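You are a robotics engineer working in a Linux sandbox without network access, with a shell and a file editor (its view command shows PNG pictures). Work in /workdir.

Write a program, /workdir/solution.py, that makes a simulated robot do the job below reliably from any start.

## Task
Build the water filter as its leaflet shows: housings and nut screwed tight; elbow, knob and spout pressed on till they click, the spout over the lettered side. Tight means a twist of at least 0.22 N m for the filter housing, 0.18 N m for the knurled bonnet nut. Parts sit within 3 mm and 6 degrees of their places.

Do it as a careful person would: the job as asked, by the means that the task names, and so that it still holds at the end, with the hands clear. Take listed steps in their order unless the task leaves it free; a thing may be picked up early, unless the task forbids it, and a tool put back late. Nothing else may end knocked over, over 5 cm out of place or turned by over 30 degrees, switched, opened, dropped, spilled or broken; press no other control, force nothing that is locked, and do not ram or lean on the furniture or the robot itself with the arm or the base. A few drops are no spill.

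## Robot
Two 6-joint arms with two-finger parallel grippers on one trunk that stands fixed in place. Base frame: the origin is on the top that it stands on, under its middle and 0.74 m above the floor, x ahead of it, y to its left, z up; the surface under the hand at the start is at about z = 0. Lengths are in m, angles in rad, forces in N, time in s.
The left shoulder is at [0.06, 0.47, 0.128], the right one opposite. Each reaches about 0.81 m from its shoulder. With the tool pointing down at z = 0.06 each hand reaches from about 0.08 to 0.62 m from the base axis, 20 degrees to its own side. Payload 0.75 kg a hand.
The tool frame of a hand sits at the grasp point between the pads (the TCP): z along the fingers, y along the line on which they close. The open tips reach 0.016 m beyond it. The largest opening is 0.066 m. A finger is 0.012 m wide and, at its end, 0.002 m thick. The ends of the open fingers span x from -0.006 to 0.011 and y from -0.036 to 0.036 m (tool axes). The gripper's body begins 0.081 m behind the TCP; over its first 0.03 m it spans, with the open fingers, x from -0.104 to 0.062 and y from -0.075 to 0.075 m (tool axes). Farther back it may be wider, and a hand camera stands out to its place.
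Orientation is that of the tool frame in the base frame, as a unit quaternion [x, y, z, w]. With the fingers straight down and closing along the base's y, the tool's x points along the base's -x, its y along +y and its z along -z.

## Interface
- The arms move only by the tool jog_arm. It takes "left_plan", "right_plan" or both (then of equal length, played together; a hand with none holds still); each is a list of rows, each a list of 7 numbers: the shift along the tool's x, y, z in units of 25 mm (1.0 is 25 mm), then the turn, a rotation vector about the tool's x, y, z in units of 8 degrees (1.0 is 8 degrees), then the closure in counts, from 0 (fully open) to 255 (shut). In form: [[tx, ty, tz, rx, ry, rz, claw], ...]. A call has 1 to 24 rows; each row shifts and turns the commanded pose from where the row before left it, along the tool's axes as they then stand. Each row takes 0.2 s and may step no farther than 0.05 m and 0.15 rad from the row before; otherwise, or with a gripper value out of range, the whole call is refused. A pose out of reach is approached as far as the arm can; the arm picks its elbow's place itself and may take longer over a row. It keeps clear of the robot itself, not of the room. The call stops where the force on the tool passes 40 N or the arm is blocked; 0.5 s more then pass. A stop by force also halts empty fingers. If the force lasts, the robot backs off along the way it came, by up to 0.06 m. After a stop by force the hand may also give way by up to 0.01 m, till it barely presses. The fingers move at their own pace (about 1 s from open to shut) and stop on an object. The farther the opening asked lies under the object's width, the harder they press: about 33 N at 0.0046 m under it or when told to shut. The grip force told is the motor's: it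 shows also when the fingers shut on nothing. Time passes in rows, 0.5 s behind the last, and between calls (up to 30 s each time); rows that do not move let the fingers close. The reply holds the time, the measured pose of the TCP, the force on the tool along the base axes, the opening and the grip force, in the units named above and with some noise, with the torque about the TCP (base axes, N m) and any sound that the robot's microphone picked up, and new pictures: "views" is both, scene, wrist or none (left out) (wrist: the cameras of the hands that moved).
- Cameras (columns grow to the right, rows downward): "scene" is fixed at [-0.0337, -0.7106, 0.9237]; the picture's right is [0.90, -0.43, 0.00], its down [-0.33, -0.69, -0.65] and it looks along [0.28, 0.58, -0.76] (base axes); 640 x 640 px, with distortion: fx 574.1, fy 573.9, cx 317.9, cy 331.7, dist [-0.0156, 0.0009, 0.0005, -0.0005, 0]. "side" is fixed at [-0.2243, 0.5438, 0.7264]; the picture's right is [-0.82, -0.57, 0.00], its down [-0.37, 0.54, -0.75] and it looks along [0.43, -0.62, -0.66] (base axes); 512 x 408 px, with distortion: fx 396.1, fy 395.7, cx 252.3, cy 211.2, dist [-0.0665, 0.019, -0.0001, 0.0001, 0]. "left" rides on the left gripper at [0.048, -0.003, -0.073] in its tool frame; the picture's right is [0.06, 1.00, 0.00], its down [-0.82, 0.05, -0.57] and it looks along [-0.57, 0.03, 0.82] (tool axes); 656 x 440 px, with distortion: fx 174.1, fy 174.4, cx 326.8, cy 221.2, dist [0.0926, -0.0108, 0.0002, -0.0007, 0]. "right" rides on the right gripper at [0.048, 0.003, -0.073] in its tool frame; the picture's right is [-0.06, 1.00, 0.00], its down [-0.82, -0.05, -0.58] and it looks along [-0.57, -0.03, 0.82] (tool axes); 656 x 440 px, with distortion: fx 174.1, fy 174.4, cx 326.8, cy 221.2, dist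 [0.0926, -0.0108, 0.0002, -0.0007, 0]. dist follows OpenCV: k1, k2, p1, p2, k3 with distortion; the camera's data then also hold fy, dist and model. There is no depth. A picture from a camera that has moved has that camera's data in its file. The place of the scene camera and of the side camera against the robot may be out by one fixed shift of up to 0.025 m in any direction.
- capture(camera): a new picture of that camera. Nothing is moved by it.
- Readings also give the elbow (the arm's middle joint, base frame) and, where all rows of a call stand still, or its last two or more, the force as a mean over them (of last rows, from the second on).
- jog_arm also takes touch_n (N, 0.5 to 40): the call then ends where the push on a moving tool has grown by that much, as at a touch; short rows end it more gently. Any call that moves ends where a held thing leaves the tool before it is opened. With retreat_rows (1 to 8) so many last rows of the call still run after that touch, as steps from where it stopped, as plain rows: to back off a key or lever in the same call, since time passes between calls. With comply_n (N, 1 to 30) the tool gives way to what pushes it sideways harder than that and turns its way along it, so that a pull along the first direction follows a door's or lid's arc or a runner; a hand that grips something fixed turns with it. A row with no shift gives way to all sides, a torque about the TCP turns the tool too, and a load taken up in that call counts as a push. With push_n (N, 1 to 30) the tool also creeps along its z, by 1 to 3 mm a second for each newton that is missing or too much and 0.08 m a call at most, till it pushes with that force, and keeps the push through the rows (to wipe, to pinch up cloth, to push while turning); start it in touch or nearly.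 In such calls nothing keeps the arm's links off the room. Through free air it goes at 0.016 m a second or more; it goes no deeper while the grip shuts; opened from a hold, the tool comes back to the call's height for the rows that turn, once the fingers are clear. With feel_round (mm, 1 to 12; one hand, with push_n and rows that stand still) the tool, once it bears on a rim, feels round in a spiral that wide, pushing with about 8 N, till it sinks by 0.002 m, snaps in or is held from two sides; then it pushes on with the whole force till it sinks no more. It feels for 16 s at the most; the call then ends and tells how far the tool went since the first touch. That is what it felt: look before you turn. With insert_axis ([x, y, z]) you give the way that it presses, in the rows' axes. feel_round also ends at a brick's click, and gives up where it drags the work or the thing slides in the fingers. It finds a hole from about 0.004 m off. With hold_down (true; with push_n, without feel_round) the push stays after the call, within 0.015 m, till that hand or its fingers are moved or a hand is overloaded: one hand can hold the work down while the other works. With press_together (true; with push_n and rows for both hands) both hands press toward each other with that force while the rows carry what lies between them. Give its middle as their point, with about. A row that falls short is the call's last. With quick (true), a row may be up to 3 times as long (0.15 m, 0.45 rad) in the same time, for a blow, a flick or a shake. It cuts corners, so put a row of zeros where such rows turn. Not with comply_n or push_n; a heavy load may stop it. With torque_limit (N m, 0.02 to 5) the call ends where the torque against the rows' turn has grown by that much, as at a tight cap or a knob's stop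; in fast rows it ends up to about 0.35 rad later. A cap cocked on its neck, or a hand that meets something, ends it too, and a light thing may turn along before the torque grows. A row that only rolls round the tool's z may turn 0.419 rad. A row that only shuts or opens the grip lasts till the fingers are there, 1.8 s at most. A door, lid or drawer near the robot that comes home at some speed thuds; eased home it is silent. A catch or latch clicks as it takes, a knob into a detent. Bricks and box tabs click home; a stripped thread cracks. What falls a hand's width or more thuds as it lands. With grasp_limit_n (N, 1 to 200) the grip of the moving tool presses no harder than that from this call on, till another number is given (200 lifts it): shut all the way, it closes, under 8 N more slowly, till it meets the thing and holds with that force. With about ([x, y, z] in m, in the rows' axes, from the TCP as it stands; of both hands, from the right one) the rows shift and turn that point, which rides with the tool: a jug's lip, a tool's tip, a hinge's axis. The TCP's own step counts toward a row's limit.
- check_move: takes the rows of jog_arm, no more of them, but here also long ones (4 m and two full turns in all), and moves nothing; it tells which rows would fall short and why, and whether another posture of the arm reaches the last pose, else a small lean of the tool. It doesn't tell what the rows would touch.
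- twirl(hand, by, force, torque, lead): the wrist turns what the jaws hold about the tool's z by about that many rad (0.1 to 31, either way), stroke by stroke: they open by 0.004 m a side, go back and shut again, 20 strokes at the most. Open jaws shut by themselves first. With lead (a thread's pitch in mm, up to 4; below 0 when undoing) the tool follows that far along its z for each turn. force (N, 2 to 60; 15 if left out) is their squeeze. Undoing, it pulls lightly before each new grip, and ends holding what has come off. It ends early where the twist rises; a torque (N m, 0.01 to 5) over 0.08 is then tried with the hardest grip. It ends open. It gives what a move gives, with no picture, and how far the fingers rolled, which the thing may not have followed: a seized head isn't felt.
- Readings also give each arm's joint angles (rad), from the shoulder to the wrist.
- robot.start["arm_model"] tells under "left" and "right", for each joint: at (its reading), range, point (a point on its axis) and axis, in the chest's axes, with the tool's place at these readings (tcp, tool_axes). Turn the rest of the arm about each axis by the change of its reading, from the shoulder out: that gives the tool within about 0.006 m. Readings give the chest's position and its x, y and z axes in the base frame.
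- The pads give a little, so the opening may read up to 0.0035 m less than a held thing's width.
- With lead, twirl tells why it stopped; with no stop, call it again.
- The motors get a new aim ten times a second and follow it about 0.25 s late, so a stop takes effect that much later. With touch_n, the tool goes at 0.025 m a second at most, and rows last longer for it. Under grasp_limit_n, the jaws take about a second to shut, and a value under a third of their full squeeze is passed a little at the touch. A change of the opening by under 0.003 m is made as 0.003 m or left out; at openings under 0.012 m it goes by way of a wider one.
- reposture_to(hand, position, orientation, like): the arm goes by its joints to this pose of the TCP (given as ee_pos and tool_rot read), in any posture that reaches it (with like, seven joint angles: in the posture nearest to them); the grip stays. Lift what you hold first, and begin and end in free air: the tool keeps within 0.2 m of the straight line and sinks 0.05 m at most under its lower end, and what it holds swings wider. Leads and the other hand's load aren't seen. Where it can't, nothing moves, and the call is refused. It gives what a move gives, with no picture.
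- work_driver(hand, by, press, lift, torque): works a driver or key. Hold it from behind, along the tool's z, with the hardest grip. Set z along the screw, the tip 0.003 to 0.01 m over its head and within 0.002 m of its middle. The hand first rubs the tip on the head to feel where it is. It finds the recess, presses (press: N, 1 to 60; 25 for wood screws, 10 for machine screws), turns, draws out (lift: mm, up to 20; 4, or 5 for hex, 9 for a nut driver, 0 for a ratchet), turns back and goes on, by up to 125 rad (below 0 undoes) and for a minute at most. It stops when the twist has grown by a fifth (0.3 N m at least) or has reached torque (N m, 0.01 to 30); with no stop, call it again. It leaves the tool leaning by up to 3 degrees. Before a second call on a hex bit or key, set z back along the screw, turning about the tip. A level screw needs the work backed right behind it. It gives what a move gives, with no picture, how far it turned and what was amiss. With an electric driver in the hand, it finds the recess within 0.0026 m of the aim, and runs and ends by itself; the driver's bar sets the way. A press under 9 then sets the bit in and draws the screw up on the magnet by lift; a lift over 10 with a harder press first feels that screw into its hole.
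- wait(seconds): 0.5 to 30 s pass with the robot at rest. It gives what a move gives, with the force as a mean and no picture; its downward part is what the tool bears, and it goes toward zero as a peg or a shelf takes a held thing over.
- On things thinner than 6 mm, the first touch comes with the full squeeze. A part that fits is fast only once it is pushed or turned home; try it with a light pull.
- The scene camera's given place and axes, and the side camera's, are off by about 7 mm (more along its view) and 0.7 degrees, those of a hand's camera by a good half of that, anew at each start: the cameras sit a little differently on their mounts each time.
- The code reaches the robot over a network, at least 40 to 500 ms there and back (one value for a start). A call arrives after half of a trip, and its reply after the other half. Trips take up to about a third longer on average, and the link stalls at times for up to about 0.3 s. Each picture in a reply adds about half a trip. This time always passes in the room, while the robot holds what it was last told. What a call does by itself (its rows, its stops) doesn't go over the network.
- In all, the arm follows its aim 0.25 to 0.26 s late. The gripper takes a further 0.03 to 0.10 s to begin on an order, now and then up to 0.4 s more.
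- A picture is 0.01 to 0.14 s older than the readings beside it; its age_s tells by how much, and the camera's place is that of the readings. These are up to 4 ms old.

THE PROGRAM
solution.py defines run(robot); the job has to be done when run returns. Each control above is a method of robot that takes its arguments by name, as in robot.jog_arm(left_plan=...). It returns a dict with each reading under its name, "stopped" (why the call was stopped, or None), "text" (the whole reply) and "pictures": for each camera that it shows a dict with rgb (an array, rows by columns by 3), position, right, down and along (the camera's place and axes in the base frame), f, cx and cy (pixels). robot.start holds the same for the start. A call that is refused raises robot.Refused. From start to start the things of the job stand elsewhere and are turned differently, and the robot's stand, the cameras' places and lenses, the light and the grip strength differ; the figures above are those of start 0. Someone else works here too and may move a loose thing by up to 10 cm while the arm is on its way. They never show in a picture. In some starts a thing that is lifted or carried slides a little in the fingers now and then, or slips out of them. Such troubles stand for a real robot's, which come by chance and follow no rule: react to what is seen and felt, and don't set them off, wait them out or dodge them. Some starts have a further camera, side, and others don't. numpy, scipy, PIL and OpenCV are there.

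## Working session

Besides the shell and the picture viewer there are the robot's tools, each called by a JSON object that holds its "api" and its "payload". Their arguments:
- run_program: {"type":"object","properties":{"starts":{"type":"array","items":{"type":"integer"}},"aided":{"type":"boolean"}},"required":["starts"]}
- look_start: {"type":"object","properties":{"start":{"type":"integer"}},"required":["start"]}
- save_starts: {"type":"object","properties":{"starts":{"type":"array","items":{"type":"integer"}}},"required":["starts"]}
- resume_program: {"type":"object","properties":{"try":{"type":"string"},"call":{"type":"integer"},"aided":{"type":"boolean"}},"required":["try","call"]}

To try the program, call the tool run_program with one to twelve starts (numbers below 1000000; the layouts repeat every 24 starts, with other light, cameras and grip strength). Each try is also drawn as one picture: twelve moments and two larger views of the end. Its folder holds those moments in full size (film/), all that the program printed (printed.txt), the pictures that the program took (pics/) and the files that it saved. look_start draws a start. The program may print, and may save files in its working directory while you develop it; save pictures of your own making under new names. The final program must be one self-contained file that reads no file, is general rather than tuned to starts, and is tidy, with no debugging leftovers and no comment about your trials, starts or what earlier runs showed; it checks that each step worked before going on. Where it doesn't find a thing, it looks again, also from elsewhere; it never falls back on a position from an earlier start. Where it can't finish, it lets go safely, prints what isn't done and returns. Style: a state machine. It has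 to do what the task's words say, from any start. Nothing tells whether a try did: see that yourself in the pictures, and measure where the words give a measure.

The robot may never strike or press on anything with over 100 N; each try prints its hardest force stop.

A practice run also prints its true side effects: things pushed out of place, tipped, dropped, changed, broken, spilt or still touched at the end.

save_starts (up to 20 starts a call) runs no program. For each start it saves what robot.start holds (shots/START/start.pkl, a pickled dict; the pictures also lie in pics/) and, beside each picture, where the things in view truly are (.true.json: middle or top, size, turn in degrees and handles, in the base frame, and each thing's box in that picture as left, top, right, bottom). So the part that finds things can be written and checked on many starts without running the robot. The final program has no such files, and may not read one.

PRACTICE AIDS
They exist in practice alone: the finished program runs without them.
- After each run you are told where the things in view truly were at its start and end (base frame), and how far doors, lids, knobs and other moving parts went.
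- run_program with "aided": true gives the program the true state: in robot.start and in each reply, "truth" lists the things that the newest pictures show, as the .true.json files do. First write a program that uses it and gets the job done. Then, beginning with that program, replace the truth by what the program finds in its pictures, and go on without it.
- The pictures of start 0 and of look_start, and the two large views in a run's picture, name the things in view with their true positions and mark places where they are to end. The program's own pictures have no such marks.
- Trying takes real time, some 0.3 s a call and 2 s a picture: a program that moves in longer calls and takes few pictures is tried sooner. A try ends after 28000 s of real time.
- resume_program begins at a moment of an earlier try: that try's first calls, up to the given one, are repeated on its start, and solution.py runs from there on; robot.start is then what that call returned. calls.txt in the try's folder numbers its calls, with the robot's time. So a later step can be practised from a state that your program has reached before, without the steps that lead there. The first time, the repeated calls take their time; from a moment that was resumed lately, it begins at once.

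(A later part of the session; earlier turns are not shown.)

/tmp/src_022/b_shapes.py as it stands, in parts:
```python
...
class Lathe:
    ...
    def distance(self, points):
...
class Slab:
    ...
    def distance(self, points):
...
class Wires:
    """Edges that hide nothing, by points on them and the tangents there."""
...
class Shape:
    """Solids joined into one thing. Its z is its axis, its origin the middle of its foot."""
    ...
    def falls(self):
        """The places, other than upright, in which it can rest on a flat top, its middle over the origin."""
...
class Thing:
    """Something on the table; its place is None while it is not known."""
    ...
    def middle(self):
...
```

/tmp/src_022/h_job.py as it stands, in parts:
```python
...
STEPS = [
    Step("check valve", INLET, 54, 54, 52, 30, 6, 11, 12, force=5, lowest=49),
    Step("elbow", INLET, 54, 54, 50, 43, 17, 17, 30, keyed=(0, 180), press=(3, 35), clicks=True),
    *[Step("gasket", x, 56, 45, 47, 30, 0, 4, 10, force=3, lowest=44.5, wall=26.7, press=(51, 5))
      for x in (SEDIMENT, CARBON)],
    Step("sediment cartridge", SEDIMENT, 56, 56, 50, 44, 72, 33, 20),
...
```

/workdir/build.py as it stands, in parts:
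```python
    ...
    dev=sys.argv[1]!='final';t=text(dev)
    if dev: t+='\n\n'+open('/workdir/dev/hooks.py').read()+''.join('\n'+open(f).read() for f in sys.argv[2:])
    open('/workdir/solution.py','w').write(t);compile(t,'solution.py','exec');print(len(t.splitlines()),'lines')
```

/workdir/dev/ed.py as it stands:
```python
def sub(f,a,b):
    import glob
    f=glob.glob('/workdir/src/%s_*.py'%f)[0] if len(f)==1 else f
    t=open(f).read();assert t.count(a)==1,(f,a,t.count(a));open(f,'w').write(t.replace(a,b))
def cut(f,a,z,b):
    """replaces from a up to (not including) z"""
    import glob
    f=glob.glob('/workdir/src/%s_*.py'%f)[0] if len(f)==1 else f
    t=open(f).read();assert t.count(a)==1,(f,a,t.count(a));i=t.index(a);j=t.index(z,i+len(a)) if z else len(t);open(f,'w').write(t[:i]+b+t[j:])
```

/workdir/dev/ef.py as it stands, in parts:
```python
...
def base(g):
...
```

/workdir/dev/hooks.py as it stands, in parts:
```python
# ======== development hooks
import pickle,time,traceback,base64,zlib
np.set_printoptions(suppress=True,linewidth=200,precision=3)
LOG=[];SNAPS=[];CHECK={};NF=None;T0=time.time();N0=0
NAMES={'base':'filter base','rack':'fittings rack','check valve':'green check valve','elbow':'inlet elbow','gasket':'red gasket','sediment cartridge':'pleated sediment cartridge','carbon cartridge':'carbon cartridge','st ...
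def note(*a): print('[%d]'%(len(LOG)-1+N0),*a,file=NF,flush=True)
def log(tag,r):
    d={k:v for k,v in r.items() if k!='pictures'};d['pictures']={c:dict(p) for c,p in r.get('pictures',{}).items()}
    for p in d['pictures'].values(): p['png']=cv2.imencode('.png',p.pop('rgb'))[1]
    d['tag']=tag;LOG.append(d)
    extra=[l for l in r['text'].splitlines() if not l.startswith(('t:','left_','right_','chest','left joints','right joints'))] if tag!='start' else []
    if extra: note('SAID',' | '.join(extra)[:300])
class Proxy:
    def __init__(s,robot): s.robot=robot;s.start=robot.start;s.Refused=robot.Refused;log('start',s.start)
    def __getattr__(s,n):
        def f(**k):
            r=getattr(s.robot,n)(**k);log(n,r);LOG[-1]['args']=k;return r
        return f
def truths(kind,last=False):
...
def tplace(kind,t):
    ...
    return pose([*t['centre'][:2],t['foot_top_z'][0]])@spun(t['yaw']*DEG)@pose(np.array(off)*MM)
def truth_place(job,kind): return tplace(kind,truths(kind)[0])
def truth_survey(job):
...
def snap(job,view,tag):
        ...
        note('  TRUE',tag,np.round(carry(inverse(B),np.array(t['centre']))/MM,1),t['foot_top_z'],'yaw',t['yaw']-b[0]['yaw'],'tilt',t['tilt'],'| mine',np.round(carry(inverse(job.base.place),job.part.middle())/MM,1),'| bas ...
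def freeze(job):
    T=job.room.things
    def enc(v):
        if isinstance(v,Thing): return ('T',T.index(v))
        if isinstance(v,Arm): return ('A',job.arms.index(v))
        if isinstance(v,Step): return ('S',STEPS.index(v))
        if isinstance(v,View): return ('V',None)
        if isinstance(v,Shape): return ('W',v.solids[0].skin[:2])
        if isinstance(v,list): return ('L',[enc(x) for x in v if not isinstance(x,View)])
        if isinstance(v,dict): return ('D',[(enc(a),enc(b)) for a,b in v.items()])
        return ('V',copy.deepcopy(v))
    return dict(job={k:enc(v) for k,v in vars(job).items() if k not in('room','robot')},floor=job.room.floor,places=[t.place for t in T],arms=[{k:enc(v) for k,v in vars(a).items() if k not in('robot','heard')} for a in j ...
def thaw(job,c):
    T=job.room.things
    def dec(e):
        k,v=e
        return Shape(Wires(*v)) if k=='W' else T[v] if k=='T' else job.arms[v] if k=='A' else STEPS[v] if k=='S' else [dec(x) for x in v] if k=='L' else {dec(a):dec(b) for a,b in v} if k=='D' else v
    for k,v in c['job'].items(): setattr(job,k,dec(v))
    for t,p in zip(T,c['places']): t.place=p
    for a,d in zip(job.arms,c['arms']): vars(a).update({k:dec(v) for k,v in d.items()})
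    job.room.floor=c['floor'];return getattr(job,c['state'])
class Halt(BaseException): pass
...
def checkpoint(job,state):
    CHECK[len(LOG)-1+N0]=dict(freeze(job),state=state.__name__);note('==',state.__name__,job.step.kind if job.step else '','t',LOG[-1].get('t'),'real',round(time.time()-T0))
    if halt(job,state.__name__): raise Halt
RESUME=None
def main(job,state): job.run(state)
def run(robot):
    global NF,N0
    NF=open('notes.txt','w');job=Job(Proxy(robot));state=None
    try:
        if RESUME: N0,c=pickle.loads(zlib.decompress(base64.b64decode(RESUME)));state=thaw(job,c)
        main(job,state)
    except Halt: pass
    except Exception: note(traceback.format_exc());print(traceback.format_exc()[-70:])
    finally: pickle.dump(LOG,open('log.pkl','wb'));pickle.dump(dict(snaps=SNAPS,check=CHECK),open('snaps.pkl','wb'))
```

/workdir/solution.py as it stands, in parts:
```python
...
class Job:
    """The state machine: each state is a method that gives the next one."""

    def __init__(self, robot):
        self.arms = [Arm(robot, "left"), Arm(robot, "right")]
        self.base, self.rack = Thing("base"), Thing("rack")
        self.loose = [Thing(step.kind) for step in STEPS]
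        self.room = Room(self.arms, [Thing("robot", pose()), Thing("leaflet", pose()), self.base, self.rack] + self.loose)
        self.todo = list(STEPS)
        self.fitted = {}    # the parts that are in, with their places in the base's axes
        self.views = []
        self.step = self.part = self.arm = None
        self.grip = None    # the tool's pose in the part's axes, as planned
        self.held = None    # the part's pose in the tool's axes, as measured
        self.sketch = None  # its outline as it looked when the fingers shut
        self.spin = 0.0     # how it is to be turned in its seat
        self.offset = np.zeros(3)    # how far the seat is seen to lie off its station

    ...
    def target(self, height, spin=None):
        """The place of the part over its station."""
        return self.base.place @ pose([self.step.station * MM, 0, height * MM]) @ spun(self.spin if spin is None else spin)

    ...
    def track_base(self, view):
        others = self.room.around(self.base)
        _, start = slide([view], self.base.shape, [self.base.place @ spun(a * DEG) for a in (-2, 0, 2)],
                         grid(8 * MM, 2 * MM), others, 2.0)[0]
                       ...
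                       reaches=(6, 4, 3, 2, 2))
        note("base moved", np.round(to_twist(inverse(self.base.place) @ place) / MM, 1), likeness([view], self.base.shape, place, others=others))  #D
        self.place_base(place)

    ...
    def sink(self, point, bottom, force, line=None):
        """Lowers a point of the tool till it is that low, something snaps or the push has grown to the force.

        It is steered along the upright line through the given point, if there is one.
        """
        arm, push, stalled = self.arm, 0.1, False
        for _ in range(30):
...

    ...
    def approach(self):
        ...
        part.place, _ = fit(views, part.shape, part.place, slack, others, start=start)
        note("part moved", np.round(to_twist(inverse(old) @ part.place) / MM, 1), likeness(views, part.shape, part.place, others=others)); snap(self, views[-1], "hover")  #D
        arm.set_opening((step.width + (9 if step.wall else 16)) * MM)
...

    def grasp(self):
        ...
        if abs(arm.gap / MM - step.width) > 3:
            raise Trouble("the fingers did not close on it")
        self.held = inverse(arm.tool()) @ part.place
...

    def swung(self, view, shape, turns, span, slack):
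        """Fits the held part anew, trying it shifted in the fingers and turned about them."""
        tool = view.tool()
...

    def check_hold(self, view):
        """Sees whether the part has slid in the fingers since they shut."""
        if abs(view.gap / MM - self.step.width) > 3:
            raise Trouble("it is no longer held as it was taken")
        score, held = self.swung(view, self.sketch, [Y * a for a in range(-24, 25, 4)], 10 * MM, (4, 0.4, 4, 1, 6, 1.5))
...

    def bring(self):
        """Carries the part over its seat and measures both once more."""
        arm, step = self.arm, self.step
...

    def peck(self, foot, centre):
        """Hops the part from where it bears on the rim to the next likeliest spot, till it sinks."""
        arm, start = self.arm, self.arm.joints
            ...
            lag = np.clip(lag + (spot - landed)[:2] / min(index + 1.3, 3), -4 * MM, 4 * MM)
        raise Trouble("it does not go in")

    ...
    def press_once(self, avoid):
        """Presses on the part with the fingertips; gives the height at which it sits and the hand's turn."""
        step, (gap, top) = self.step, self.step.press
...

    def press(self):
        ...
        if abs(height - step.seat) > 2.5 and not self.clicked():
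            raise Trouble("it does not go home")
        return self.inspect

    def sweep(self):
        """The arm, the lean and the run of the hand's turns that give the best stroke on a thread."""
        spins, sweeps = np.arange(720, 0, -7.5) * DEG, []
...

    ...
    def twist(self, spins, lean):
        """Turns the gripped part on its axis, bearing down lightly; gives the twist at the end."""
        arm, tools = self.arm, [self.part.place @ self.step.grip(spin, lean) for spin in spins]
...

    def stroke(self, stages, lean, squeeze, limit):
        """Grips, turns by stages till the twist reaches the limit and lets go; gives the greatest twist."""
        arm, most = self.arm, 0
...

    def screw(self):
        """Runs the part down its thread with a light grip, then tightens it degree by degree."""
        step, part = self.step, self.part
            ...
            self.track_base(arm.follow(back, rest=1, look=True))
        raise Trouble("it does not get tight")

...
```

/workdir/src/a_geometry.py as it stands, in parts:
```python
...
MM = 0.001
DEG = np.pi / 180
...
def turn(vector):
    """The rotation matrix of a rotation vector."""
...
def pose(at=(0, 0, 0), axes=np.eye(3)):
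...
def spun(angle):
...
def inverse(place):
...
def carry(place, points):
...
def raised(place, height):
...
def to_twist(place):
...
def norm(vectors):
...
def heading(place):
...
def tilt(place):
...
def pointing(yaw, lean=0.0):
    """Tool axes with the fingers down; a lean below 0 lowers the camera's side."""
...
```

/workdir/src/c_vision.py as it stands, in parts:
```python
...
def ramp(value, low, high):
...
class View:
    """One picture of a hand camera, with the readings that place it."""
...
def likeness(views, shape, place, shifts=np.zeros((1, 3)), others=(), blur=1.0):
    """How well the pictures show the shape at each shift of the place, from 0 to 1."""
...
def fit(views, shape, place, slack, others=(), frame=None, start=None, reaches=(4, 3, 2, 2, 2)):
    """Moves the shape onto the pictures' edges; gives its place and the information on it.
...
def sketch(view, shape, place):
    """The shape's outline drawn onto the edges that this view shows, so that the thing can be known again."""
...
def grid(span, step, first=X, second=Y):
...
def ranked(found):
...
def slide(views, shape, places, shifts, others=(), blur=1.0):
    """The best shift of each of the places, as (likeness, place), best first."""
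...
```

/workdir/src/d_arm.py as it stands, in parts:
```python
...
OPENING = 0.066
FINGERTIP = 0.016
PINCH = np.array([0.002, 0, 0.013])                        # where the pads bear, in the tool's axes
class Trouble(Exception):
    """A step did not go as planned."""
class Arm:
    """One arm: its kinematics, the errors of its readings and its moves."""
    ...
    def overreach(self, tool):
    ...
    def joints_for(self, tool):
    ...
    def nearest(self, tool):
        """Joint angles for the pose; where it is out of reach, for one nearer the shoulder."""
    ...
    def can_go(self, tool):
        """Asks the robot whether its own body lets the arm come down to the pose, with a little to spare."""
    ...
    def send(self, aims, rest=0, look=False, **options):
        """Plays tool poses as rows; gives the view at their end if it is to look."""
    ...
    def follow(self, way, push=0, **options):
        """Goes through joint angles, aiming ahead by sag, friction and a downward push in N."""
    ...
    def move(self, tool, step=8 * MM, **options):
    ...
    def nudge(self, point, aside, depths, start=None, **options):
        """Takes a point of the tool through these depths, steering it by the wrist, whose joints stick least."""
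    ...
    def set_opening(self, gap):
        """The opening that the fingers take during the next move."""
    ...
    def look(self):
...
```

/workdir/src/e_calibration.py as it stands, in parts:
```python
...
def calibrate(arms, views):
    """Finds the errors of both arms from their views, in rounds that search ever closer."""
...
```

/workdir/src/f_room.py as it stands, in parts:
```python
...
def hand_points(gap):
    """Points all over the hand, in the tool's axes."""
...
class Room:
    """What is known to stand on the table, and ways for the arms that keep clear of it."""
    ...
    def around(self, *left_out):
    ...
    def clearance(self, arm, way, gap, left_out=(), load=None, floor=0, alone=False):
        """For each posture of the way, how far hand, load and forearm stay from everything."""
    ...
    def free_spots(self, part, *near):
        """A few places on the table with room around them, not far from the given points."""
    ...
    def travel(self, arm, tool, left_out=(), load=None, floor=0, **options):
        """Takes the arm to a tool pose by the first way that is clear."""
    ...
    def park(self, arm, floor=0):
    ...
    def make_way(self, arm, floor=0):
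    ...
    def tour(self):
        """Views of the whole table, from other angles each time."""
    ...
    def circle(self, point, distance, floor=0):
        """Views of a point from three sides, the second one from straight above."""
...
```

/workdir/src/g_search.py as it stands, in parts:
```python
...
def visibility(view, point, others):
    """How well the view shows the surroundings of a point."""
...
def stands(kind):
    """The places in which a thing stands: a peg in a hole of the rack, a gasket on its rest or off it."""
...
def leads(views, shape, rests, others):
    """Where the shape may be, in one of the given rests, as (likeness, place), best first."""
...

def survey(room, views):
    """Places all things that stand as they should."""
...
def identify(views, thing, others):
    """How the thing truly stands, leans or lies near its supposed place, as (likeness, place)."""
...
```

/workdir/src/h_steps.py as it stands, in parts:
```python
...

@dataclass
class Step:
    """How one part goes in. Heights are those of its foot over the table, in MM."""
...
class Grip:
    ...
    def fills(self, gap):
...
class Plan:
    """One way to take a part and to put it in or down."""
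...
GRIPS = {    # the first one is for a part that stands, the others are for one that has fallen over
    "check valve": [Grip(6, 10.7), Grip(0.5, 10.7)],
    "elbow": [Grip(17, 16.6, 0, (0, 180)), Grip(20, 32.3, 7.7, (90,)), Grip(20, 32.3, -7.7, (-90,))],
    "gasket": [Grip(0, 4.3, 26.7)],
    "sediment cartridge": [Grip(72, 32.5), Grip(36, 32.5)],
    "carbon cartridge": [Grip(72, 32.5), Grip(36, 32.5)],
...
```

```bash
cd /workdir && cat > src/i_job.py <<'E'
# ------------------------------------------------------------------ the job

PATIENCE = 7    # mishaps in one step, after which the job is given up
AWKWARD = 45    # the cost over which a plan is no good
SNUG = 0.16     # N m: a twist that shows a thread to be run down
LEANS = np.array([0, -10, 10, -20, 20, -30]) * DEG
ALL_LEANS = np.arange(-150, 151, 7.5) * DEG


class Job:
    """The state machine: each state is a method that gives the next one."""

    def __init__(self, robot):
        self.robot = robot
        self.arms = [Arm(robot, "left"), Arm(robot, "right")]
        self.base = Thing("base")
        self.todo = [(step, Thing(step.kind)) for step in STEPS]
        self.room = Room(self.arms, [Thing("robot", pose()), Thing("leaflet"), self.base, Thing("rack")]
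                         + [part for _, part in self.todo])
        self.views = []      # those from the lookouts, till the arms are calibrated
        self.fitted = {}     # the parts that are in, with their places in the base's axes
        self.lost = {}       # the parts to look for, with their last places
        self.mishaps = 0
        self.step = self.part = self.plan = self.arm = None
        self.held = None     # the part's pose in the tool's axes, as measured
        self.sketch = None   # its outline as it looked when the fingers shut
        self.offset = np.zeros(3)    # how far the seat is seen to lie off its station

    def run(self):
        state = self.look_around
        state = resumed(self) or state  #D
        while state:
            try:
                checkpoint(self, state)  #D
                state = state()
            except (Trouble, self.robot.Refused, ValueError) as trouble:
                print(f"{self.step.kind if self.step else 'start'}, {state.__name__}: {trouble}"[:90])
                note("TROUBLE", traceback.format_exc() if isinstance(trouble, ValueError) else trouble)  #D
                self.mishaps += 1
                hopeless = self.mishaps - PATIENCE - 3
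                state = self.recover if hopeless < 0 else self.abandon if hopeless == 0 else None
        print("Not done: " + ", ".join(step.kind for step, _ in self.todo) if self.todo else "The filter is built.")

    # ---- what is where

    def target(self, height, angle=None):
        """The place of the part over its station."""
        station = pose([self.step.station * MM, 0, height * MM])
        return self.base.place @ station @ spun(self.plan.turn if angle is None else angle)

    def height(self, point):
        return carry(self.arm.tool(), point)[2] / MM - self.base.place[2, 3] / MM

    def stack(self):
        """The parts that are in at this step's station, from the bottom up."""
        return [part for part, seat in self.fitted.items() if abs(seat[0, 3] / MM - self.step.station) < 5]

    def clicked(self):
        return any("snap" in arm.heard for arm in self.arms)

    def place_base(self, place):
        self.base.place = place
        for part, seat in self.fitted.items():
            part.place = place @ seat

    def place_in_base(self, place):
        self.part.place, self.fitted[self.part] = place, inverse(self.base.place) @ place

    def lose(self, part):
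        self.fitted.pop(part, None)
        self.lost.setdefault(part, part.place)
        part.place = None

    def track_base(self, *views):
        """Measures the base anew; if it is not about where it was, looks for it farther off."""
        shape, last, others = self.base.shape, self.base.place, self.room.around(self.base)
        slack, reaches = (4, 4, 1, 0.15, 0.15, 2), (6, 4, 3, 2, 2)
        _, start = slide(views, shape, [last @ spun(a * DEG) for a in (-2, 0, 2)], grid(8 * MM, 2 * MM), others, 2.0)[0]
        place, _ = fit(views, shape, last, slack, others, start=start, reaches=reaches)
        note("base moved", np.round(to_twist(inverse(last) @ place) / MM, 1), likeness(views, shape, place, others=others))  #D
        if likeness(views, shape, place, others=others)[0] > 0.2:
            return self.place_base(place)
        _, start = slide(views, shape, [last @ spun(a * DEG) for a in range(-45, 46, 3)], grid(0.12, 6 * MM), blur=3.0)[0]
        place, _ = fit(views, shape, start, slack, reaches=reaches)
        if likeness(views, shape, place)[0] > 0.3:
            self.place_base(place)
        raise Trouble("the base is not where it was")

    def watch(self, view):
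        """Sees that the tall loose parts which the view shows are still in their places."""
        for _, part in self.todo[1:]:
            others = self.room.around(part)
            if part.place is not None and part.shape.radius > 0.04 and visibility(view, part.middle(), others) > 0.7:
                score, _ = slide([view], part.shape, [part.place], grid(12 * MM, 2 * MM), others)[0]
                note("watch", part.kind, round(score, 2))  #D
                if score < 0.13:
                    self.lose(part)
                    raise Trouble(f"a {part.kind} has been moved")

    def close_ups(self, part):
        views = self.room.circle(part.middle(), 0.06 + 1.3 * part.shape.radius)
        for view in views: snap(self, view, "close", part)  #D
        return views

    def study(self, part, guesses):
        """Looks at the guessed places from close by and puts the part where it is seen best, if anywhere."""
        found = [(0.28, None)]
        for part.place in guesses:
            views = self.close_ups(part)
            if views:
                found = ranked(found + [identify(views, part, self.room.around(part))])
            if found[0][0] > 0.45:
                break
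        part.place = found[0][1]
        note("STUDY", part.kind, round(found[0][0], 2), part.place is not None and (np.round(part.middle() / MM), round(tilt(part.place) / DEG)))  #D
        if part.place is not None and views: snap(self, views[-1], "studied", part)  #D
        return part.place is not None

    # ---- planning

    def takes(self, grips, leans):
        """The ways in which an arm can take the part."""
        part = self.part
        for arm, grip, lean in product(self.arms, grips, leans):
            gap = min((grip.width + 18) * MM, OPENING)
            for spin in np.array(grip.spins) * DEG:
                hold = grip.tool(spin, lean)
                cost = self.room.effort(arm, part.place @ hold, 0.035, gap, part)
                cost += 3 * abs(np.sin(spin)) * (part.kind == "gasket")    # its rest leaves room at the sides
                if cost < AWKWARD and (part.shape.round or part.shape.distance(carry(hold, hand_points(gap))).min() > 3 * MM):
                    yield Plan(cost, arm, grip, spin, lean)

    def seatings(self, takes):
        """Completes each take with the best way into the seat."""
        bottom = max(self.step.seat, self.step.lowest)

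        @lru_cache(None)
        def effort(arm, grip, spin, lean):
            end = self.target(bottom, 0) @ grip.tool(spin, lean)
            cost = self.room.effort(arm, end, (self.step.clear + 14 - bottom) * MM, (grip.width + 6) * MM, self.part)
            return cost + abs(lean) / (12 * DEG) - abs(end[:3, 1] @ self.base.place[:3, 0])

        for take in takes:
            spins = np.array(take.grip.spins) * DEG if self.part.shape.round else [take.spin]
            cost, spin = min((effort(take.arm, take.grip, spin, take.lean), spin) for spin in spins)
            yield replace(take, cost=take.cost + cost, turn=spin - take.spin)

    def set_downs(self, takes):
        """Completes the best takes with a free spot where the part is put, as upright as the arm can turn it."""
        shape = self.part.shape
        spots = list(self.room.free_spots(self.part, self.part.middle(), self.target(0, 0)[:3, 3]))
        for take in sorted(takes, key=lambda take: take.cost + abs(take.lean) / (8 * DEG))[:12]:
            leans, plans = {np.clip(take.lean, -most, most) for most in np.arange(22.5, 61, 7.5) * DEG}, []
            for (rank, spot), yaw, lean in product(enumerate(spots), np.arange(0, 360, 45) * DEG, leans):
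                rest = pose(axes=pointing(yaw, lean) @ take.hold()[:3, :3].T) @ pose(-shape.middle)
                rest = pose(spot - Z * carry(rest, shape.hull)[:, 2].min()) @ rest
                cost = self.room.effort(take.arm, rest @ take.hold(), 0.035, (take.grip.width + 8) * MM, self.part)
                askew = min(tilt(rest) / (2 * DEG), 8 + tilt(rest) / (8 * DEG))
                plans.append(replace(take, cost=take.cost + cost + askew + rank / 2, rest=rest))
            yield min(plans, key=lambda plan: plan.cost)

    def adopt(self, plans):
        """Takes up the best plan that the robot's body allows; after mishaps, chance has a say."""
        chance = np.random.default_rng(self.mishaps)
        for plan in sorted(plans, key=lambda plan: plan.cost + max(self.mishaps - 1, 0) * chance.random()):
            if plan.cost < AWKWARD:
                self.use(plan.arm)
                end = self.target(self.step.entry, plan.turn) if plan.rest is None else plan.rest
                if plan.arm.can_go(self.part.place @ plan.hold()) and plan.arm.can_go(end @ plan.hold()):
                    self.plan = plan
                    note("PLAN", self.step.kind, plan.arm.name, round(plan.cost, 1), "tips", plan.grip.tips, "lean", round(plan.lean / DEG), "yaws", round(heading(-self.part.place @ plan.hold()) / DEG), round(heading(-end @ plan.hold()) / DEG), "rest", plan.rest is not None and (np.round(end[:3, 3] / MM), round(tilt(end) / DEG)))  #D
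                    return True
        return False

    def sweep(self):
        """The arm, the lean and the run of the hand's turns that give the best stroke on a thread."""
        grip, spins, sweeps = self.plan.grip, np.arange(720, 0, -7.5) * DEG, []
        for arm, lean in product(self.arms, np.array([0, 15, -15, 20, -20, 25, -25, 30, -30, 35, -35]) * DEG):
            tools = [self.part.place @ grip.tool(spin, lean) for spin in spins[:48]]
            way = [arm.joints_for(tool) for tool in tools]
            free = self.room.clearance(arm, way, (grip.width + 10) * MM, self.stack(), alone=True)
            good = np.tile((free > 8 * MM) & [arm.reaches(tool) for tool in tools], 2)
            for first, last in np.flatnonzero(np.diff(np.r_[False, good, False])).reshape(-1, 2):
                strain = max(ramp(arm.overreach(tool), -0.1, 0) for tool in (tools * 2)[first:last])
                merit = min(last - first, 14) - abs(lean) / (4 * DEG) - 2 * strain
                sweeps.append((merit, arm, lean, spins[first:last][:40]))
        return max(sweeps, key=lambda sweep: sweep[0])[1:]

    # ---- motions

    def use(self, arm):
        self.arm = arm
        self.room.make_way(arm)

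    def hover(self, tool, gap):
        """Takes the empty hand to a pose and looks."""
        self.arm.set_opening(gap * MM)
        return self.room.travel(self.arm, tool, rest=1, look=True)

    def carry_to(self, place):
        """Takes the held part to a place and looks."""
        load = carry(self.held, self.part.shape.hull[::2])
        return self.room.travel(self.arm, place @ inverse(self.held), [self.part], load, rest=1, look=True)

    def headroom(self, tool):
        """How far the tool has to rise for its fingertips to pass over the part."""
        return carry(self.part.place, self.part.shape.hull)[:, 2].max() - carry(tool, Z * FINGERTIP)[2]

    def lift(self):
        """Lifts the held part, and all the way out if it is at its station."""
        foot, rise = self.held[:3, 3], 0.03
        if norm((carry(self.arm.tool(), foot) - self.target(0)[:3, 3])[:2]) < 0.03:
            rise = max((self.step.clear + 15 - self.height(foot)) * MM, 5 * MM)
        self.arm.move(raised(self.arm.tool(), rise))

    def let_go(self):
        self.arm.set_opening(self.arm.gap + 9 * MM)
        self.held = None
        self.arm.follow([self.arm.joints], push=0.1, rest=1)

    def withdraw(self):
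        self.arm.move(raised(self.arm.tool(), max(self.headroom(self.arm.tool()) + 0.015, 0.025)))
        self.arm.set_opening(OPENING)

    def creep(self, point, goal):
        """Lowers a point of the tool onto the goal by small steps that mend the aim; gives how far off it ends."""
        for _ in range(6):
            error = goal - carry(self.arm.tool(), point)
            note("  creep", np.round(error / MM, 1))  #D
            if error[2] > -1.2 * MM and norm(error[:2]) < 1.5 * MM:
                break
            self.arm.nudge(point, np.clip(error[:2], -0.01, 0.01), [np.clip(-0.9 * error[2], 0, 6 * MM)])
        return norm(goal - carry(self.arm.tool(), point))

    def sink(self, point, bottom, force, line=None):
        """Lowers a point of the tool till it is that low, something snaps or the push has grown to the force.

        It is steered along the upright line through the given point, if there is one.
        """
        arm, push, stalled = self.arm, 0.1, False
        for _ in range(30):
            before = self.height(point)
            note("  sink", np.round(carry(inverse(self.target(0, 0)) @ arm.tool(), point) / MM, 1), push, arm.force, arm.torque)  #D
            push += 4 * stalled
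            if before < bottom + 0.3 or self.clicked() or stalled and (push > 1.5 * force or arm.force[2] > force):
                break
            stride = 0.4 if stalled else min(before - bottom + 0.3, 2.5 if force < 10 else 4)
            aside = np.zeros(2) if line is None else (line - carry(arm.tool(), point))[:2]
            arm.nudge(point, aside * (not stalled), [stride * MM], push=push)
            stalled = before - self.height(point) < 0.6
        return self.height(point)

    def peck(self, foot, centre):
        """Hops the part from where it bears on the rim to the next likeliest spot, till it sinks."""
        arm, start = self.arm, self.arm.joints
        first = landed = carry(arm.tool(), foot)
        ahead, across, _ = turn(Z * heading(arm.tool())).T
        error = np.clip(self.height(foot) - self.step.entry, -2, 2) * MM    # it lies along the camera's line of sight
        shifts, lag = grid(4.5 * MM, 0.25 * MM), np.zeros(2)
        spots, odds = centre + ahead * error * 0.7 + shifts, np.exp(-np.hypot(shifts @ ahead, 1.5 * shifts @ across) / MM)
        for index in range(24):
            odds *= 1 - 0.95 * np.exp(-(norm((spots - landed)[:, :2]) / (1.1 * MM)) ** 2)
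            spot = spots[odds.argmax()]
            arm.nudge(foot, (spot - first)[:2] + lag, np.array([-2, -3.5, -1, 1, 2.5]) * MM, start, push=0.1)
            landed = carry(arm.tool(), foot)
            note("  peck", *[np.round(carry(inverse(self.target(0, 0)), p) / MM, 1) for p in (spot, landed)], arm.force)  #D
            if first[2] - landed[2] > MM:
                return
            lag = np.clip(lag + (spot - landed)[:2] / min(index + 1.3, 3), -4 * MM, 4 * MM)
        raise Trouble("it does not go in")

    def swung(self, view, shape, turns, span, slack):
        """Fits the held part anew, trying it shifted in the fingers and turned about them."""
        tool = view.tool()
        place, pinch = tool @ self.held, tool @ pose(PINCH)
        guesses = [pinch @ pose(axes=turn(vector * DEG)) @ inverse(pinch) @ place for vector in turns]
        starts = slide([view], shape, guesses, grid(span, MM, tool[:3, 0], tool[:3, 2]))
        fits = [fit([view], shape, place, slack, frame=pinch, start=start)[0] for _, start in starts[:3]]
        score, best = slide([view], shape, fits, np.zeros((1, 3)))[0]
        note("hold", np.round(to_twist(inverse(pinch) @ best @ inverse(place) @ pinch) / np.repeat([MM, DEG], 3), 1), np.round([likeness([view], shape, place)[0], score], 2), "gap", view.gap)  #D
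        return score, inverse(tool) @ best

    def check_hold(self, view):
        """Sees whether the part has slid in the fingers since they shut."""
        if not self.plan.grip.fills(view.gap):
            raise Trouble("it is no longer held as it was taken")
        score, held = self.swung(view, self.sketch, [Y * a for a in range(-24, 25, 4)], 10 * MM, (4, 0.4, 4, 1, 6, 1.5))
        if score > 1.25 * likeness([view], self.sketch, view.tool() @ self.held)[0] + 0.08:
            note("SLID")  #D
            self.held = held
        self.part.place = view.tool() @ self.held

    def press_once(self, avoid):
        """Presses on the part with the fingertips; gives the height at which it sits and the hand's turn."""
        step, (gap, top) = self.step, self.step.press
        face, choices = carry(self.part.place, Z * top * MM), []
        for arm, lean, yaw in product(self.arms, LEANS, np.arange(0, 360, 30) * DEG):
            point = np.array([(3.5 - 6 * np.sign(lean) * (gap > 0)) * MM, 0, FINGERTIP])    # where the tips touch
            tool = pose(face, pointing(yaw, lean)) @ pose(-point)
            cost = abs(lean) / (5 * DEG) + sum(4 * np.cos(yaw - other) ** 2 for other in avoid) + (arm is not self.arm)
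            choices.append((cost + self.room.effort(arm, raised(tool, -0.01), 0.03, gap * MM, self.part), arm, tool, point))
        cost, arm, tool, point = min(choices, key=lambda choice: choice[0])
        note("PRESS", arm.name, round(cost, 1), round(np.arcsin(tool[2, 0]) / DEG))  #D
        self.use(arm)
        self.track_base(self.hover(raised(tool, 0.018), gap))
        face = carry(self.part.place, Z * top * MM)
        arm.move(pose(face + Z * 8 * MM, tool[:3, :3]) @ pose(-point), 4 * MM)
        self.creep(point, face + Z * 2 * MM)
        height = self.sink(point, step.seat + top - 5, 30, face) - top
        note("  pressed", round(height, 1), arm.force)  #D
        arm.move(raised(arm.tool(), 0.025))
        return height, heading(tool)

    def twist(self, spins, lean):
        """Turns the gripped part on its axis, bearing down lightly; gives the twist at the end."""
        arm, tools = self.arm, [self.part.place @ self.plan.grip.tool(spin, lean) for spin in spins]
        level = carry(arm.tool() - tools[0], PINCH)[2]
        arm.follow([arm.nearest(raised(tool, level)) for tool in tools], push=3)
        note("  turn", round(spins[-1] / DEG), np.round(carry(inverse(self.target(0, 0)) @ arm.tool(), PINCH) / MM, 1), "T", round(-arm.torque @ arm.tool()[:3, 2], 2), arm.force, arm.gap, arm.squeeze)  #D
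        return -arm.torque @ arm.tool()[:3, 2]

    def stroke(self, stages, lean, squeeze, limit):
        """Grips, turns by stages till the twist reaches the limit and lets go; gives the greatest twist."""
        arm, most = self.arm, 0
        self.creep(PINCH, carry(self.part.place @ self.plan.grip.tool(stages[0][0], lean), PINCH))
        arm.set_opening(0)
        arm.send([], rest=1, grasp_limit_n=squeeze)
        if not self.plan.grip.fills(arm.gap):
            raise Trouble("the fingers did not close on it")
        for spins in stages:
            most = max(most, self.twist(spins, lean))
            if most > limit:
                break
        self.let_go()
        return most

    # ---- states

    def look_around(self):
        """Calibrates the arms and finds the things."""
        self.views += self.room.tour()
        self.place_base(calibrate(self.arms, self.views))
        note("errors", *[np.round(arm.errors / MM, 1) for arm in self.arms], to_twist(self.base.place))  #D
        survey(self.room, self.views)
        self.lost = {part: None for _, part in self.todo if part.place is None}
        self.views, self.mishaps = [], 0
        return self.choose

    def choose(self):
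        """Decides what comes next for the first step that is not done."""
        if not self.todo or self.mishaps >= PATIENCE:
            return self.finish
        if self.base.place is None:
            return self.look_around
        self.step, self.part = step, part = self.todo[0]
        if part.place is None:
            self.lose(part)
        if self.lost:
            return self.search
        *aside, height = (inverse(self.target(0, 0)) @ part.place)[:3, 3] / MM
        highest = step.entry + 3 if step.torque else step.caught + 1 if step.press and self.mishaps < 3 else step.seat + 3
        if self.plan and norm(aside) < 4 and tilt(part.place) < 10 * DEG and height < highest:
            self.plan = replace(self.plan, grip=GRIPS[step.kind][0]) if step.torque else self.plan
            self.place_in_base(self.target(max(height, step.seat)))
            return self.fasten
        return self.choose_grip if part.shape.round else self.scrutinise

    def search(self):
        """Looks for a lost part from high over its last place, then from all the lookouts."""
        part = max(self.lost, key=lambda part: part.shape.radius)
        last = self.lost.pop(part)
        if last is not None:
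            views = self.room.circle(last[:3, 3] * [1, 1, 0], 0.2, TALLEST)
            if self.study(part, guesses(views, part, self.room.around()) + [last]):
                return self.choose
        if not self.study(part, guesses(self.room.tour(), part, self.room.around())) and part is self.part:
            raise Trouble("it is nowhere to be seen")
        return self.choose

    def scrutinise(self):
        """Measures from close by how the part stands or lies."""
        last = self.part.place
        if not self.study(self.part, [last]):
            self.part.place = last
            raise Trouble("it is not where it was")
        return self.choose_grip

    def choose_grip(self):
        """Picks the arm and the grip; a part that cannot go straight to its seat is first stood up elsewhere."""
        grips, standing = GRIPS[self.step.kind], tilt(self.part.place) < 15 * DEG
        takes = list(self.takes(grips[:1], LEANS) if standing else self.takes(grips, ALL_LEANS))
        direct = standing or self.part.shape.peg or len(grips) == 1
        if direct and self.adopt(self.seatings(takes)):
            return self.approach
        if self.adopt(self.set_downs(take for take in takes if direct or take.grip is not grips[0])):
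            return self.approach
        raise Trouble("no hand can take it where it is")

    def approach(self):
        """Comes down round the part, measuring it on the way."""
        arm, part, grip, hold = self.arm, self.part, self.plan.grip, self.plan.hold()
        rise, others = max(self.headroom(part.place @ hold) + 0.02, 0.035), self.room.around(part)
        slack = (5, 5, 0.4, 0.1, 0.1, 0.1) if part.shape.round and tilt(part.place) < DEG else (5, 5, 0.7, 2, 2, 5)
        view = self.hover(raised(part.place @ hold, rise), grip.width + 26)
        _, start = slide([view], part.shape, [part.place], grid(12 * MM, MM), others)[0]
        place, _ = fit([view], part.shape, part.place, slack, others, start=start)
        note("part moved", np.round(to_twist(inverse(part.place) @ place) / MM, 1), likeness([view], part.shape, place, others=others))  #D
        part.place = place
        snap(self, view, "hover")  #D
        if likeness([view], part.shape, place, others=others)[0] < 0.22:
            raise Trouble("it is not where it was")
        if not self.mishaps:
            self.watch(view)
        arm.set_opening((grip.width + (9 if part.kind == "gasket" else 16)) * MM)
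        arm.move(raised(part.place @ hold, rise - 0.01))
        arm.move(raised(part.place @ hold, 8 * MM))
        self.creep(Z * FINGERTIP, carry(part.place @ hold, Z * FINGERTIP))
        view = arm.look()
        part.place, _ = fit([view], part.shape, place, slack, others)
        note("part moved", np.round(to_twist(inverse(place) @ part.place) / MM, 1), likeness([view], part.shape, part.place, others=others)); snap(self, view, "at")  #D
        if likeness([view], part.shape, part.place, others=others)[0] < 0.12:
            raise Trouble("it is not between the fingers")
        if self.creep(Z * FINGERTIP, carry(part.place @ hold, Z * FINGERTIP)) > 5 * MM:
            raise Trouble("the hand does not get there")
        return self.grasp

    def grasp(self):
        """Shuts the fingers, notes how the part sits in them and lifts it."""
        arm, part = self.arm, self.part
        arm.set_opening(0)
        view = arm.send([], rest=2, look=True, grasp_limit_n=self.step.squeeze)
        note("gap", arm.gap)  #D
        if not self.plan.grip.fills(arm.gap):
            raise Trouble("the fingers did not close on it")
        self.held = inverse(arm.tool()) @ part.place
        note("pinch", np.round(carry(self.held @ self.plan.hold(), PINCH) / MM, 1), "gap", arm.gap)  #D
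        self.held[1, 3] -= carry(self.held @ self.plan.hold(), PINCH)[1]
        if part.kind == "gasket":
            turns = [Y * a + Z * b for a in range(-15, 16, 5) for b in range(-12, 13, 3)]
            self.held = self.swung(view, part.shape, turns, 2 * MM, (3, 0.4, 3, 2, 8, 6))[1]
        part.place = arm.tool() @ self.held
        self.sketch = sketch(view, part.shape, part.place)
        snap(self, view, "shut")  #D
        self.lift()
        return self.bring if self.plan.rest is None else self.set_down

    def set_down(self):
        """Puts the held part on a free spot of the table."""
        arm, rest, hull = self.arm, self.plan.rest, self.part.shape.hull
        view = self.carry_to(raised(rest, 0.025))
        if self.plan.grip.fills(view.gap):
            self.check_hold(view)
        snap(self, view, "down")  #D
        arm.move(raised(rest, 9 * MM) @ inverse(self.held), 4 * MM)
        self.sink(carry(self.held, hull[carry(rest, hull)[:, 2].argmin()]), -6, 2)
        self.part.place = arm.tool() @ self.held
        self.let_go()
        self.withdraw()
        self.mishaps += 1
        self.lose(self.part)
        return self.choose

    def bring(self):
        """Carries the part over its seat and measures both once more."""
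        arm, step = self.arm, self.step
        view = self.carry_to(self.target(step.clear + 22))
        self.check_hold(view)
        self.track_base(view)
        snap(self, view, "over")  #D
        self.offset = np.zeros(3)
        if step.kind == "stopper":    # the cartridge under it has play on its spigot
            host = self.stack()[-1]
            seen = fit([view], host.shape, host.place, (1.5, 1.5, 0.3, 0.3, 0.3, 0.1), self.room.around(host))[0]
            self.offset = carry(seen - host.place, Z * 0.085) * [1, 1, 0]
            note("host", self.offset / MM)  #D
        arm.move(self.target(step.clear + 11) @ inverse(self.held), 4 * MM)
        if step.clear > step.entry:
            arm.move(self.target(step.entry + 11) @ inverse(self.held))
        view = arm.look()
        self.check_hold(view)
        self.track_base(view)
        snap(self, view, "near")  #D
        return self.insert

    def insert(self):
        """Feels the part into the mouth of its seat and pushes it down."""
        step, foot = self.step, self.held[:3, 3]
        centre = line = self.target(step.entry + 2)[:3, 3] + self.offset
        self.creep(foot, centre)
        while self.sink(foot, step.caught - 0.6, 2, line) > step.caught and not self.clicked():
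            self.peck(foot, centre)
            line = None
        self.sink(foot, step.lowest or step.seat - 6, step.force)
        note("  end", np.round(self.height(foot), 1), self.arm.force, self.arm.torque)  #D
        return self.release

    def release(self):
        self.place_in_base(self.target(max(self.height(self.held[:3, 3]), self.step.seat)))
        self.let_go()
        self.withdraw()
        view = self.arm.look()
        self.track_base(view)
        snap(self, view, "free")  #D
        return self.fasten

    def fasten(self):
        if self.step.torque:
            return self.screw
        return self.press if self.step.press and not self.clicked() else self.inspect

    def press(self):
        """Presses the part home, from a second side if once is not enough."""
        step, turns = self.step, []
        while len(turns) < 2:
            height, yaw = self.press_once(turns)
            turns.append(yaw)
            if self.clicked() or height < step.seat + 1.2 and not step.clicks:
                break
        if not self.clicked() and (step.clicks or abs(height - step.seat) > 2.8):
            raise Trouble("it does not go home")
        return self.inspect

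    def screw(self):
        """Runs the part down its thread with a light grip, then tightens it degree by degree."""
        step, part, grip = self.step, self.part, self.plan.grip
        self.place_in_base(self.target((self.fitted[part][2, 3] / MM + step.seat) / 2))    # half way down its thread
        arm, lean, spins = self.sweep()
        note("SWEEP", arm.name, lean / DEG, len(spins))  #D
        self.use(arm)
        holds, twist = [grip.tool(spin, lean) for spin in spins], 0
        self.track_base(self.hover(raised(part.place @ holds[0], 0.03), grip.width + 12))
        arm.move(raised(part.place @ holds[0], 6 * MM))
        for _ in range(int(5 * 2 * np.pi / np.ptp(spins)) + 2):
            if twist < SNUG:
                twist = self.stroke(np.array_split(spins[1:], len(spins) // 7 + 1), lean, 20, SNUG)
            else:
                twist = self.stroke(spins[0] - np.arange(1, 11)[:, None] * DEG, lean, 200, step.torque + 0.2)
                if twist > step.torque + 0.08:
                    arm.move(raised(arm.tool(), 0.04))
                    return self.inspect
            reached = np.argmin([norm(to_twist(inverse(part.place @ hold) @ arm.tool())) for hold in holds])
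            back = [arm.nearest(raised(part.place @ hold, 4 * MM)) for hold in holds[reached::-1]]
            self.track_base(arm.follow(back, rest=1, look=True))
        raise Trouble("it does not get tight")

    def inspect(self):
        """Sees that the part is down in its seat and points the right way."""
        step, part = self.step, self.part
        self.place_in_base(self.target(step.seat))
        self.arm.set_opening(OPENING)
        views = [] if part.shape.round and step.kind != "check valve" and not self.mishaps else self.close_ups(part)
        views = views or [self.arm.look()]
        self.track_base(*views)
        seat, others = part.place, self.room.around(part)
        places = [raised(seat, up * MM) @ spun(angle * DEG) for up in np.arange(0, step.entry - step.seat + 3, 1.5)
                  for angle in ([0] if part.shape.round else range(-24, 25, 4))]
        _, start = slide(views, part.shape, places, grid(MM, MM), others)[0]
        place, _ = fit(views, part.shape, seat, (0.7, 0.7, 10, 1, 1, 10), others, start=start)
        score, (_, _, up, _, _, angle) = likeness(views, part.shape, place, others=others)[0], to_twist(inverse(seat) @ place)
        note("INSPECT", step.kind, round(score, 2), np.round(to_twist(inverse(seat) @ place) / np.repeat([MM, DEG], 3), 1), "at seat", likeness(views, part.shape, seat, others=others)); snap(self, views[-1], "after")  #D
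        if score < 0.12 and step.kind != "check valve":
            raise Trouble("it is not seen in its seat")
        if score > 0.25 and up > 5 * MM and not step.press and not self.clicked():
            raise Trouble("it is not down in its seat")
        if not part.shape.round and abs(angle) > (3 + self.mishaps / 2) * DEG:
            self.place_in_base(seat @ spun(angle))
            return self.align
        self.todo.pop(0)
        self.plan, self.mishaps = None, 0
        for arm in self.arms:
            arm.heard = ""
        return self.choose

    def align(self):
        """Takes the part in its seat once more and turns it to point the right way."""
        plan, part = self.plan, self.part
        self.mishaps += 1
        self.use(plan.arm)
        tool = part.place @ plan.hold()
        self.track_base(self.hover(raised(tool, self.headroom(tool) + 0.02), plan.grip.width + 16))
        self.arm.move(raised(part.place @ plan.hold(), 6 * MM))
        self.stroke(plan.spin - np.linspace(0, heading(self.fitted[part]), 5)[1:, None], plan.lean, 200, 0.3)
        self.withdraw()
        return self.inspect if self.mishaps < PATIENCE else self.finish

    def recover(self):
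        """After a mishap: tries again with a part that is still held, else draws back and looks for it."""
        if self.held is not None:
            self.arm.send([], rest=2)
            self.part.place = self.arm.tool() @ self.held
            if self.clicked():
                return self.release
            if self.arm.gap > 2.5 * MM:
                self.lift()
                firm = self.plan.grip.fills(self.arm.gap) and self.plan.rest is None
                if firm and self.mishaps % 4 and self.mishaps < PATIENCE:
                    return self.bring
                self.plan = next(self.set_downs([self.plan]))
                return self.set_down
        for self.arm in sorted(self.arms, key=lambda arm: arm is self.arm):
            self.let_go()
            self.arm.rise()
        if self.part:
            self.lose(self.part)
        return self.choose

    def finish(self):
        for arm in sorted(self.arms, key=lambda arm: arm.tool()[2, 3]):
            self.room.park(arm)

    def abandon(self):
        """The last resort when even drawing back fails."""
        for arm in self.arms:
            arm.set_opening(OPENING)
            arm.send([], rest=1)


def run(robot):
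    Job(robot).run()
E
cd dev && cat > _t.py <<'E'
from ed import *
sub('h','''@dataclass
class Grip''','''@dataclass(frozen=True)
class Grip''')
sub('h','Grip(6, 10.7)','Grip(5.3, 10.7)')
sub('g','''def survey(''','''def guesses(views, thing, others):
    """The few likeliest places of a thing that may stand or lie."""
    places = []
    for score, place in ranked(leads(views, thing.shape, stands(thing.kind), others)
                               + leads(views, thing.shape, thing.shape.falls(), others)):
        if score > 0.12 and all(norm(carry(place - other, thing.shape.middle)) > 0.015 for other in places):
            note("  lead", round(score, 2), np.round(carry(place, thing.shape.middle) / MM), round(tilt(place) / DEG))  #D
            places.append(place)
    return places[:3]


def survey(''')
H='/workdir/dev/hooks.py'
cut(H,'def truth_place','def freeze','''def snap(job,view,tag,part=None):
    part=part or job.part
    SNAPS.append(dict(i=view.index,arm=view.arm.name,errors=view.arm.errors.copy(),balance=view.arm.balance,tag=tag,part=job.room.things.index(part),things=[(t.kind,t.place) for t in job.room.things]))
    b=truths('base');p=truths(part.kind,True)
    if b and p and part.place is not None and tag!='close':
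        t=min(p,key=lambda t:norm(t['centre']-part.middle()));B=tplace('base',b[0])
        note('  TRUE',tag,np.round(carry(inverse(B),np.array(t['centre']))/MM,1),t['foot_top_z'],'yaw',t['yaw']-b[0]['yaw'],'tilt',t['tilt'],'| mine',np.round(carry(inverse(job.base.place),part.middle())/MM,1),round(tilt(part.place)/DEG),'| base',b[0]['centre'][:2],b[0]['yaw'])
_init=View.__init__
def _vi(s,*a): _init(s,*a);s.index=len(LOG)-1
View.__init__=_vi
''')
sub(H,"""    def __getattr__(s,n):
""","""    def __getattr__(s,n):
        if n=='check_move': return s.robot.check_move
""")
sub(H,"""        if isinstance(v,View): return ('V',None)
""","""        if isinstance(v,View): return ('V',None)
        if isinstance(v,Plan): return ('P',enc(vars(v)))
        if isinstance(v,Grip): return ('G',vars(v))
        if isinstance(v,tuple): return ('U',[enc(x) for x in v])
""")
sub(H,"return Shape(Wires(*v)) if k=='W'","return Plan(**dec(v)) if k=='P' else Grip(**v) if k=='G' else tuple(map(dec,v)) if k=='U' else Shape(Wires(*v)) if k=='W'")
sub(H,"floor=job.room.floor","tours=job.room.tours")
sub(H,"job.room.floor=c['floor']","job.room.tours=c['tours']")
sub(H,"if k not in('robot','heard')","if k!='robot'")
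cut(H,"def main(job,state)","    except Halt","""def resumed(job):
    global N0
    if RESUME: N0,c=pickle.loads(zlib.decompress(base64.b64decode(RESUME)));return thaw(job,c)
def main(job): job.run()
def run(robot):
    global NF
    NF=open('notes.txt','w');job=Job(Proxy(robot))
    try: main(job)
""")
sub(H,"'real',round(time.time()-T0))","'real',round(time.time()-T0),'cpu',round(time.process_time()),'MB',resource.getrusage(0).ru_maxrss//1000)")
sub(H,"import pickle,","import resource,pickle,")
E
python _t.py; cd ..; python build.py dev; head -45 runs/022_start1/calls.txt | tail -12 | cut -c1-150
```

```text
2008 lines
34 65.5 s jog_arm
35 68.1 s jog_arm
36 69.0 s jog_arm
37 71.9 s jog_arm
38 72.8 s jog_arm
39 73.1 s check_move
40 73.3 s check_move
41 73.5 s check_move
42 73.6 s check_move
43 73.8 s check_move
44 74.0 s check_move
45 74.3 s check_move
```

```bash
cd /workdir/dev && cat > _t.py <<'E'
from ed import *
H='/workdir/dev/hooks.py'
sub(H,"""        if n=='check_move': return s.robot.check_move
""","")
sub(H,"if tag!='start' else []","if tag not in('start','check_move') else []")
E
python _t.py; cd ..; python build.py dev; python -m pyflakes solution.py 2>&1 | head
```

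```text
2007 lines
python3.13: No module named pyflakes
```

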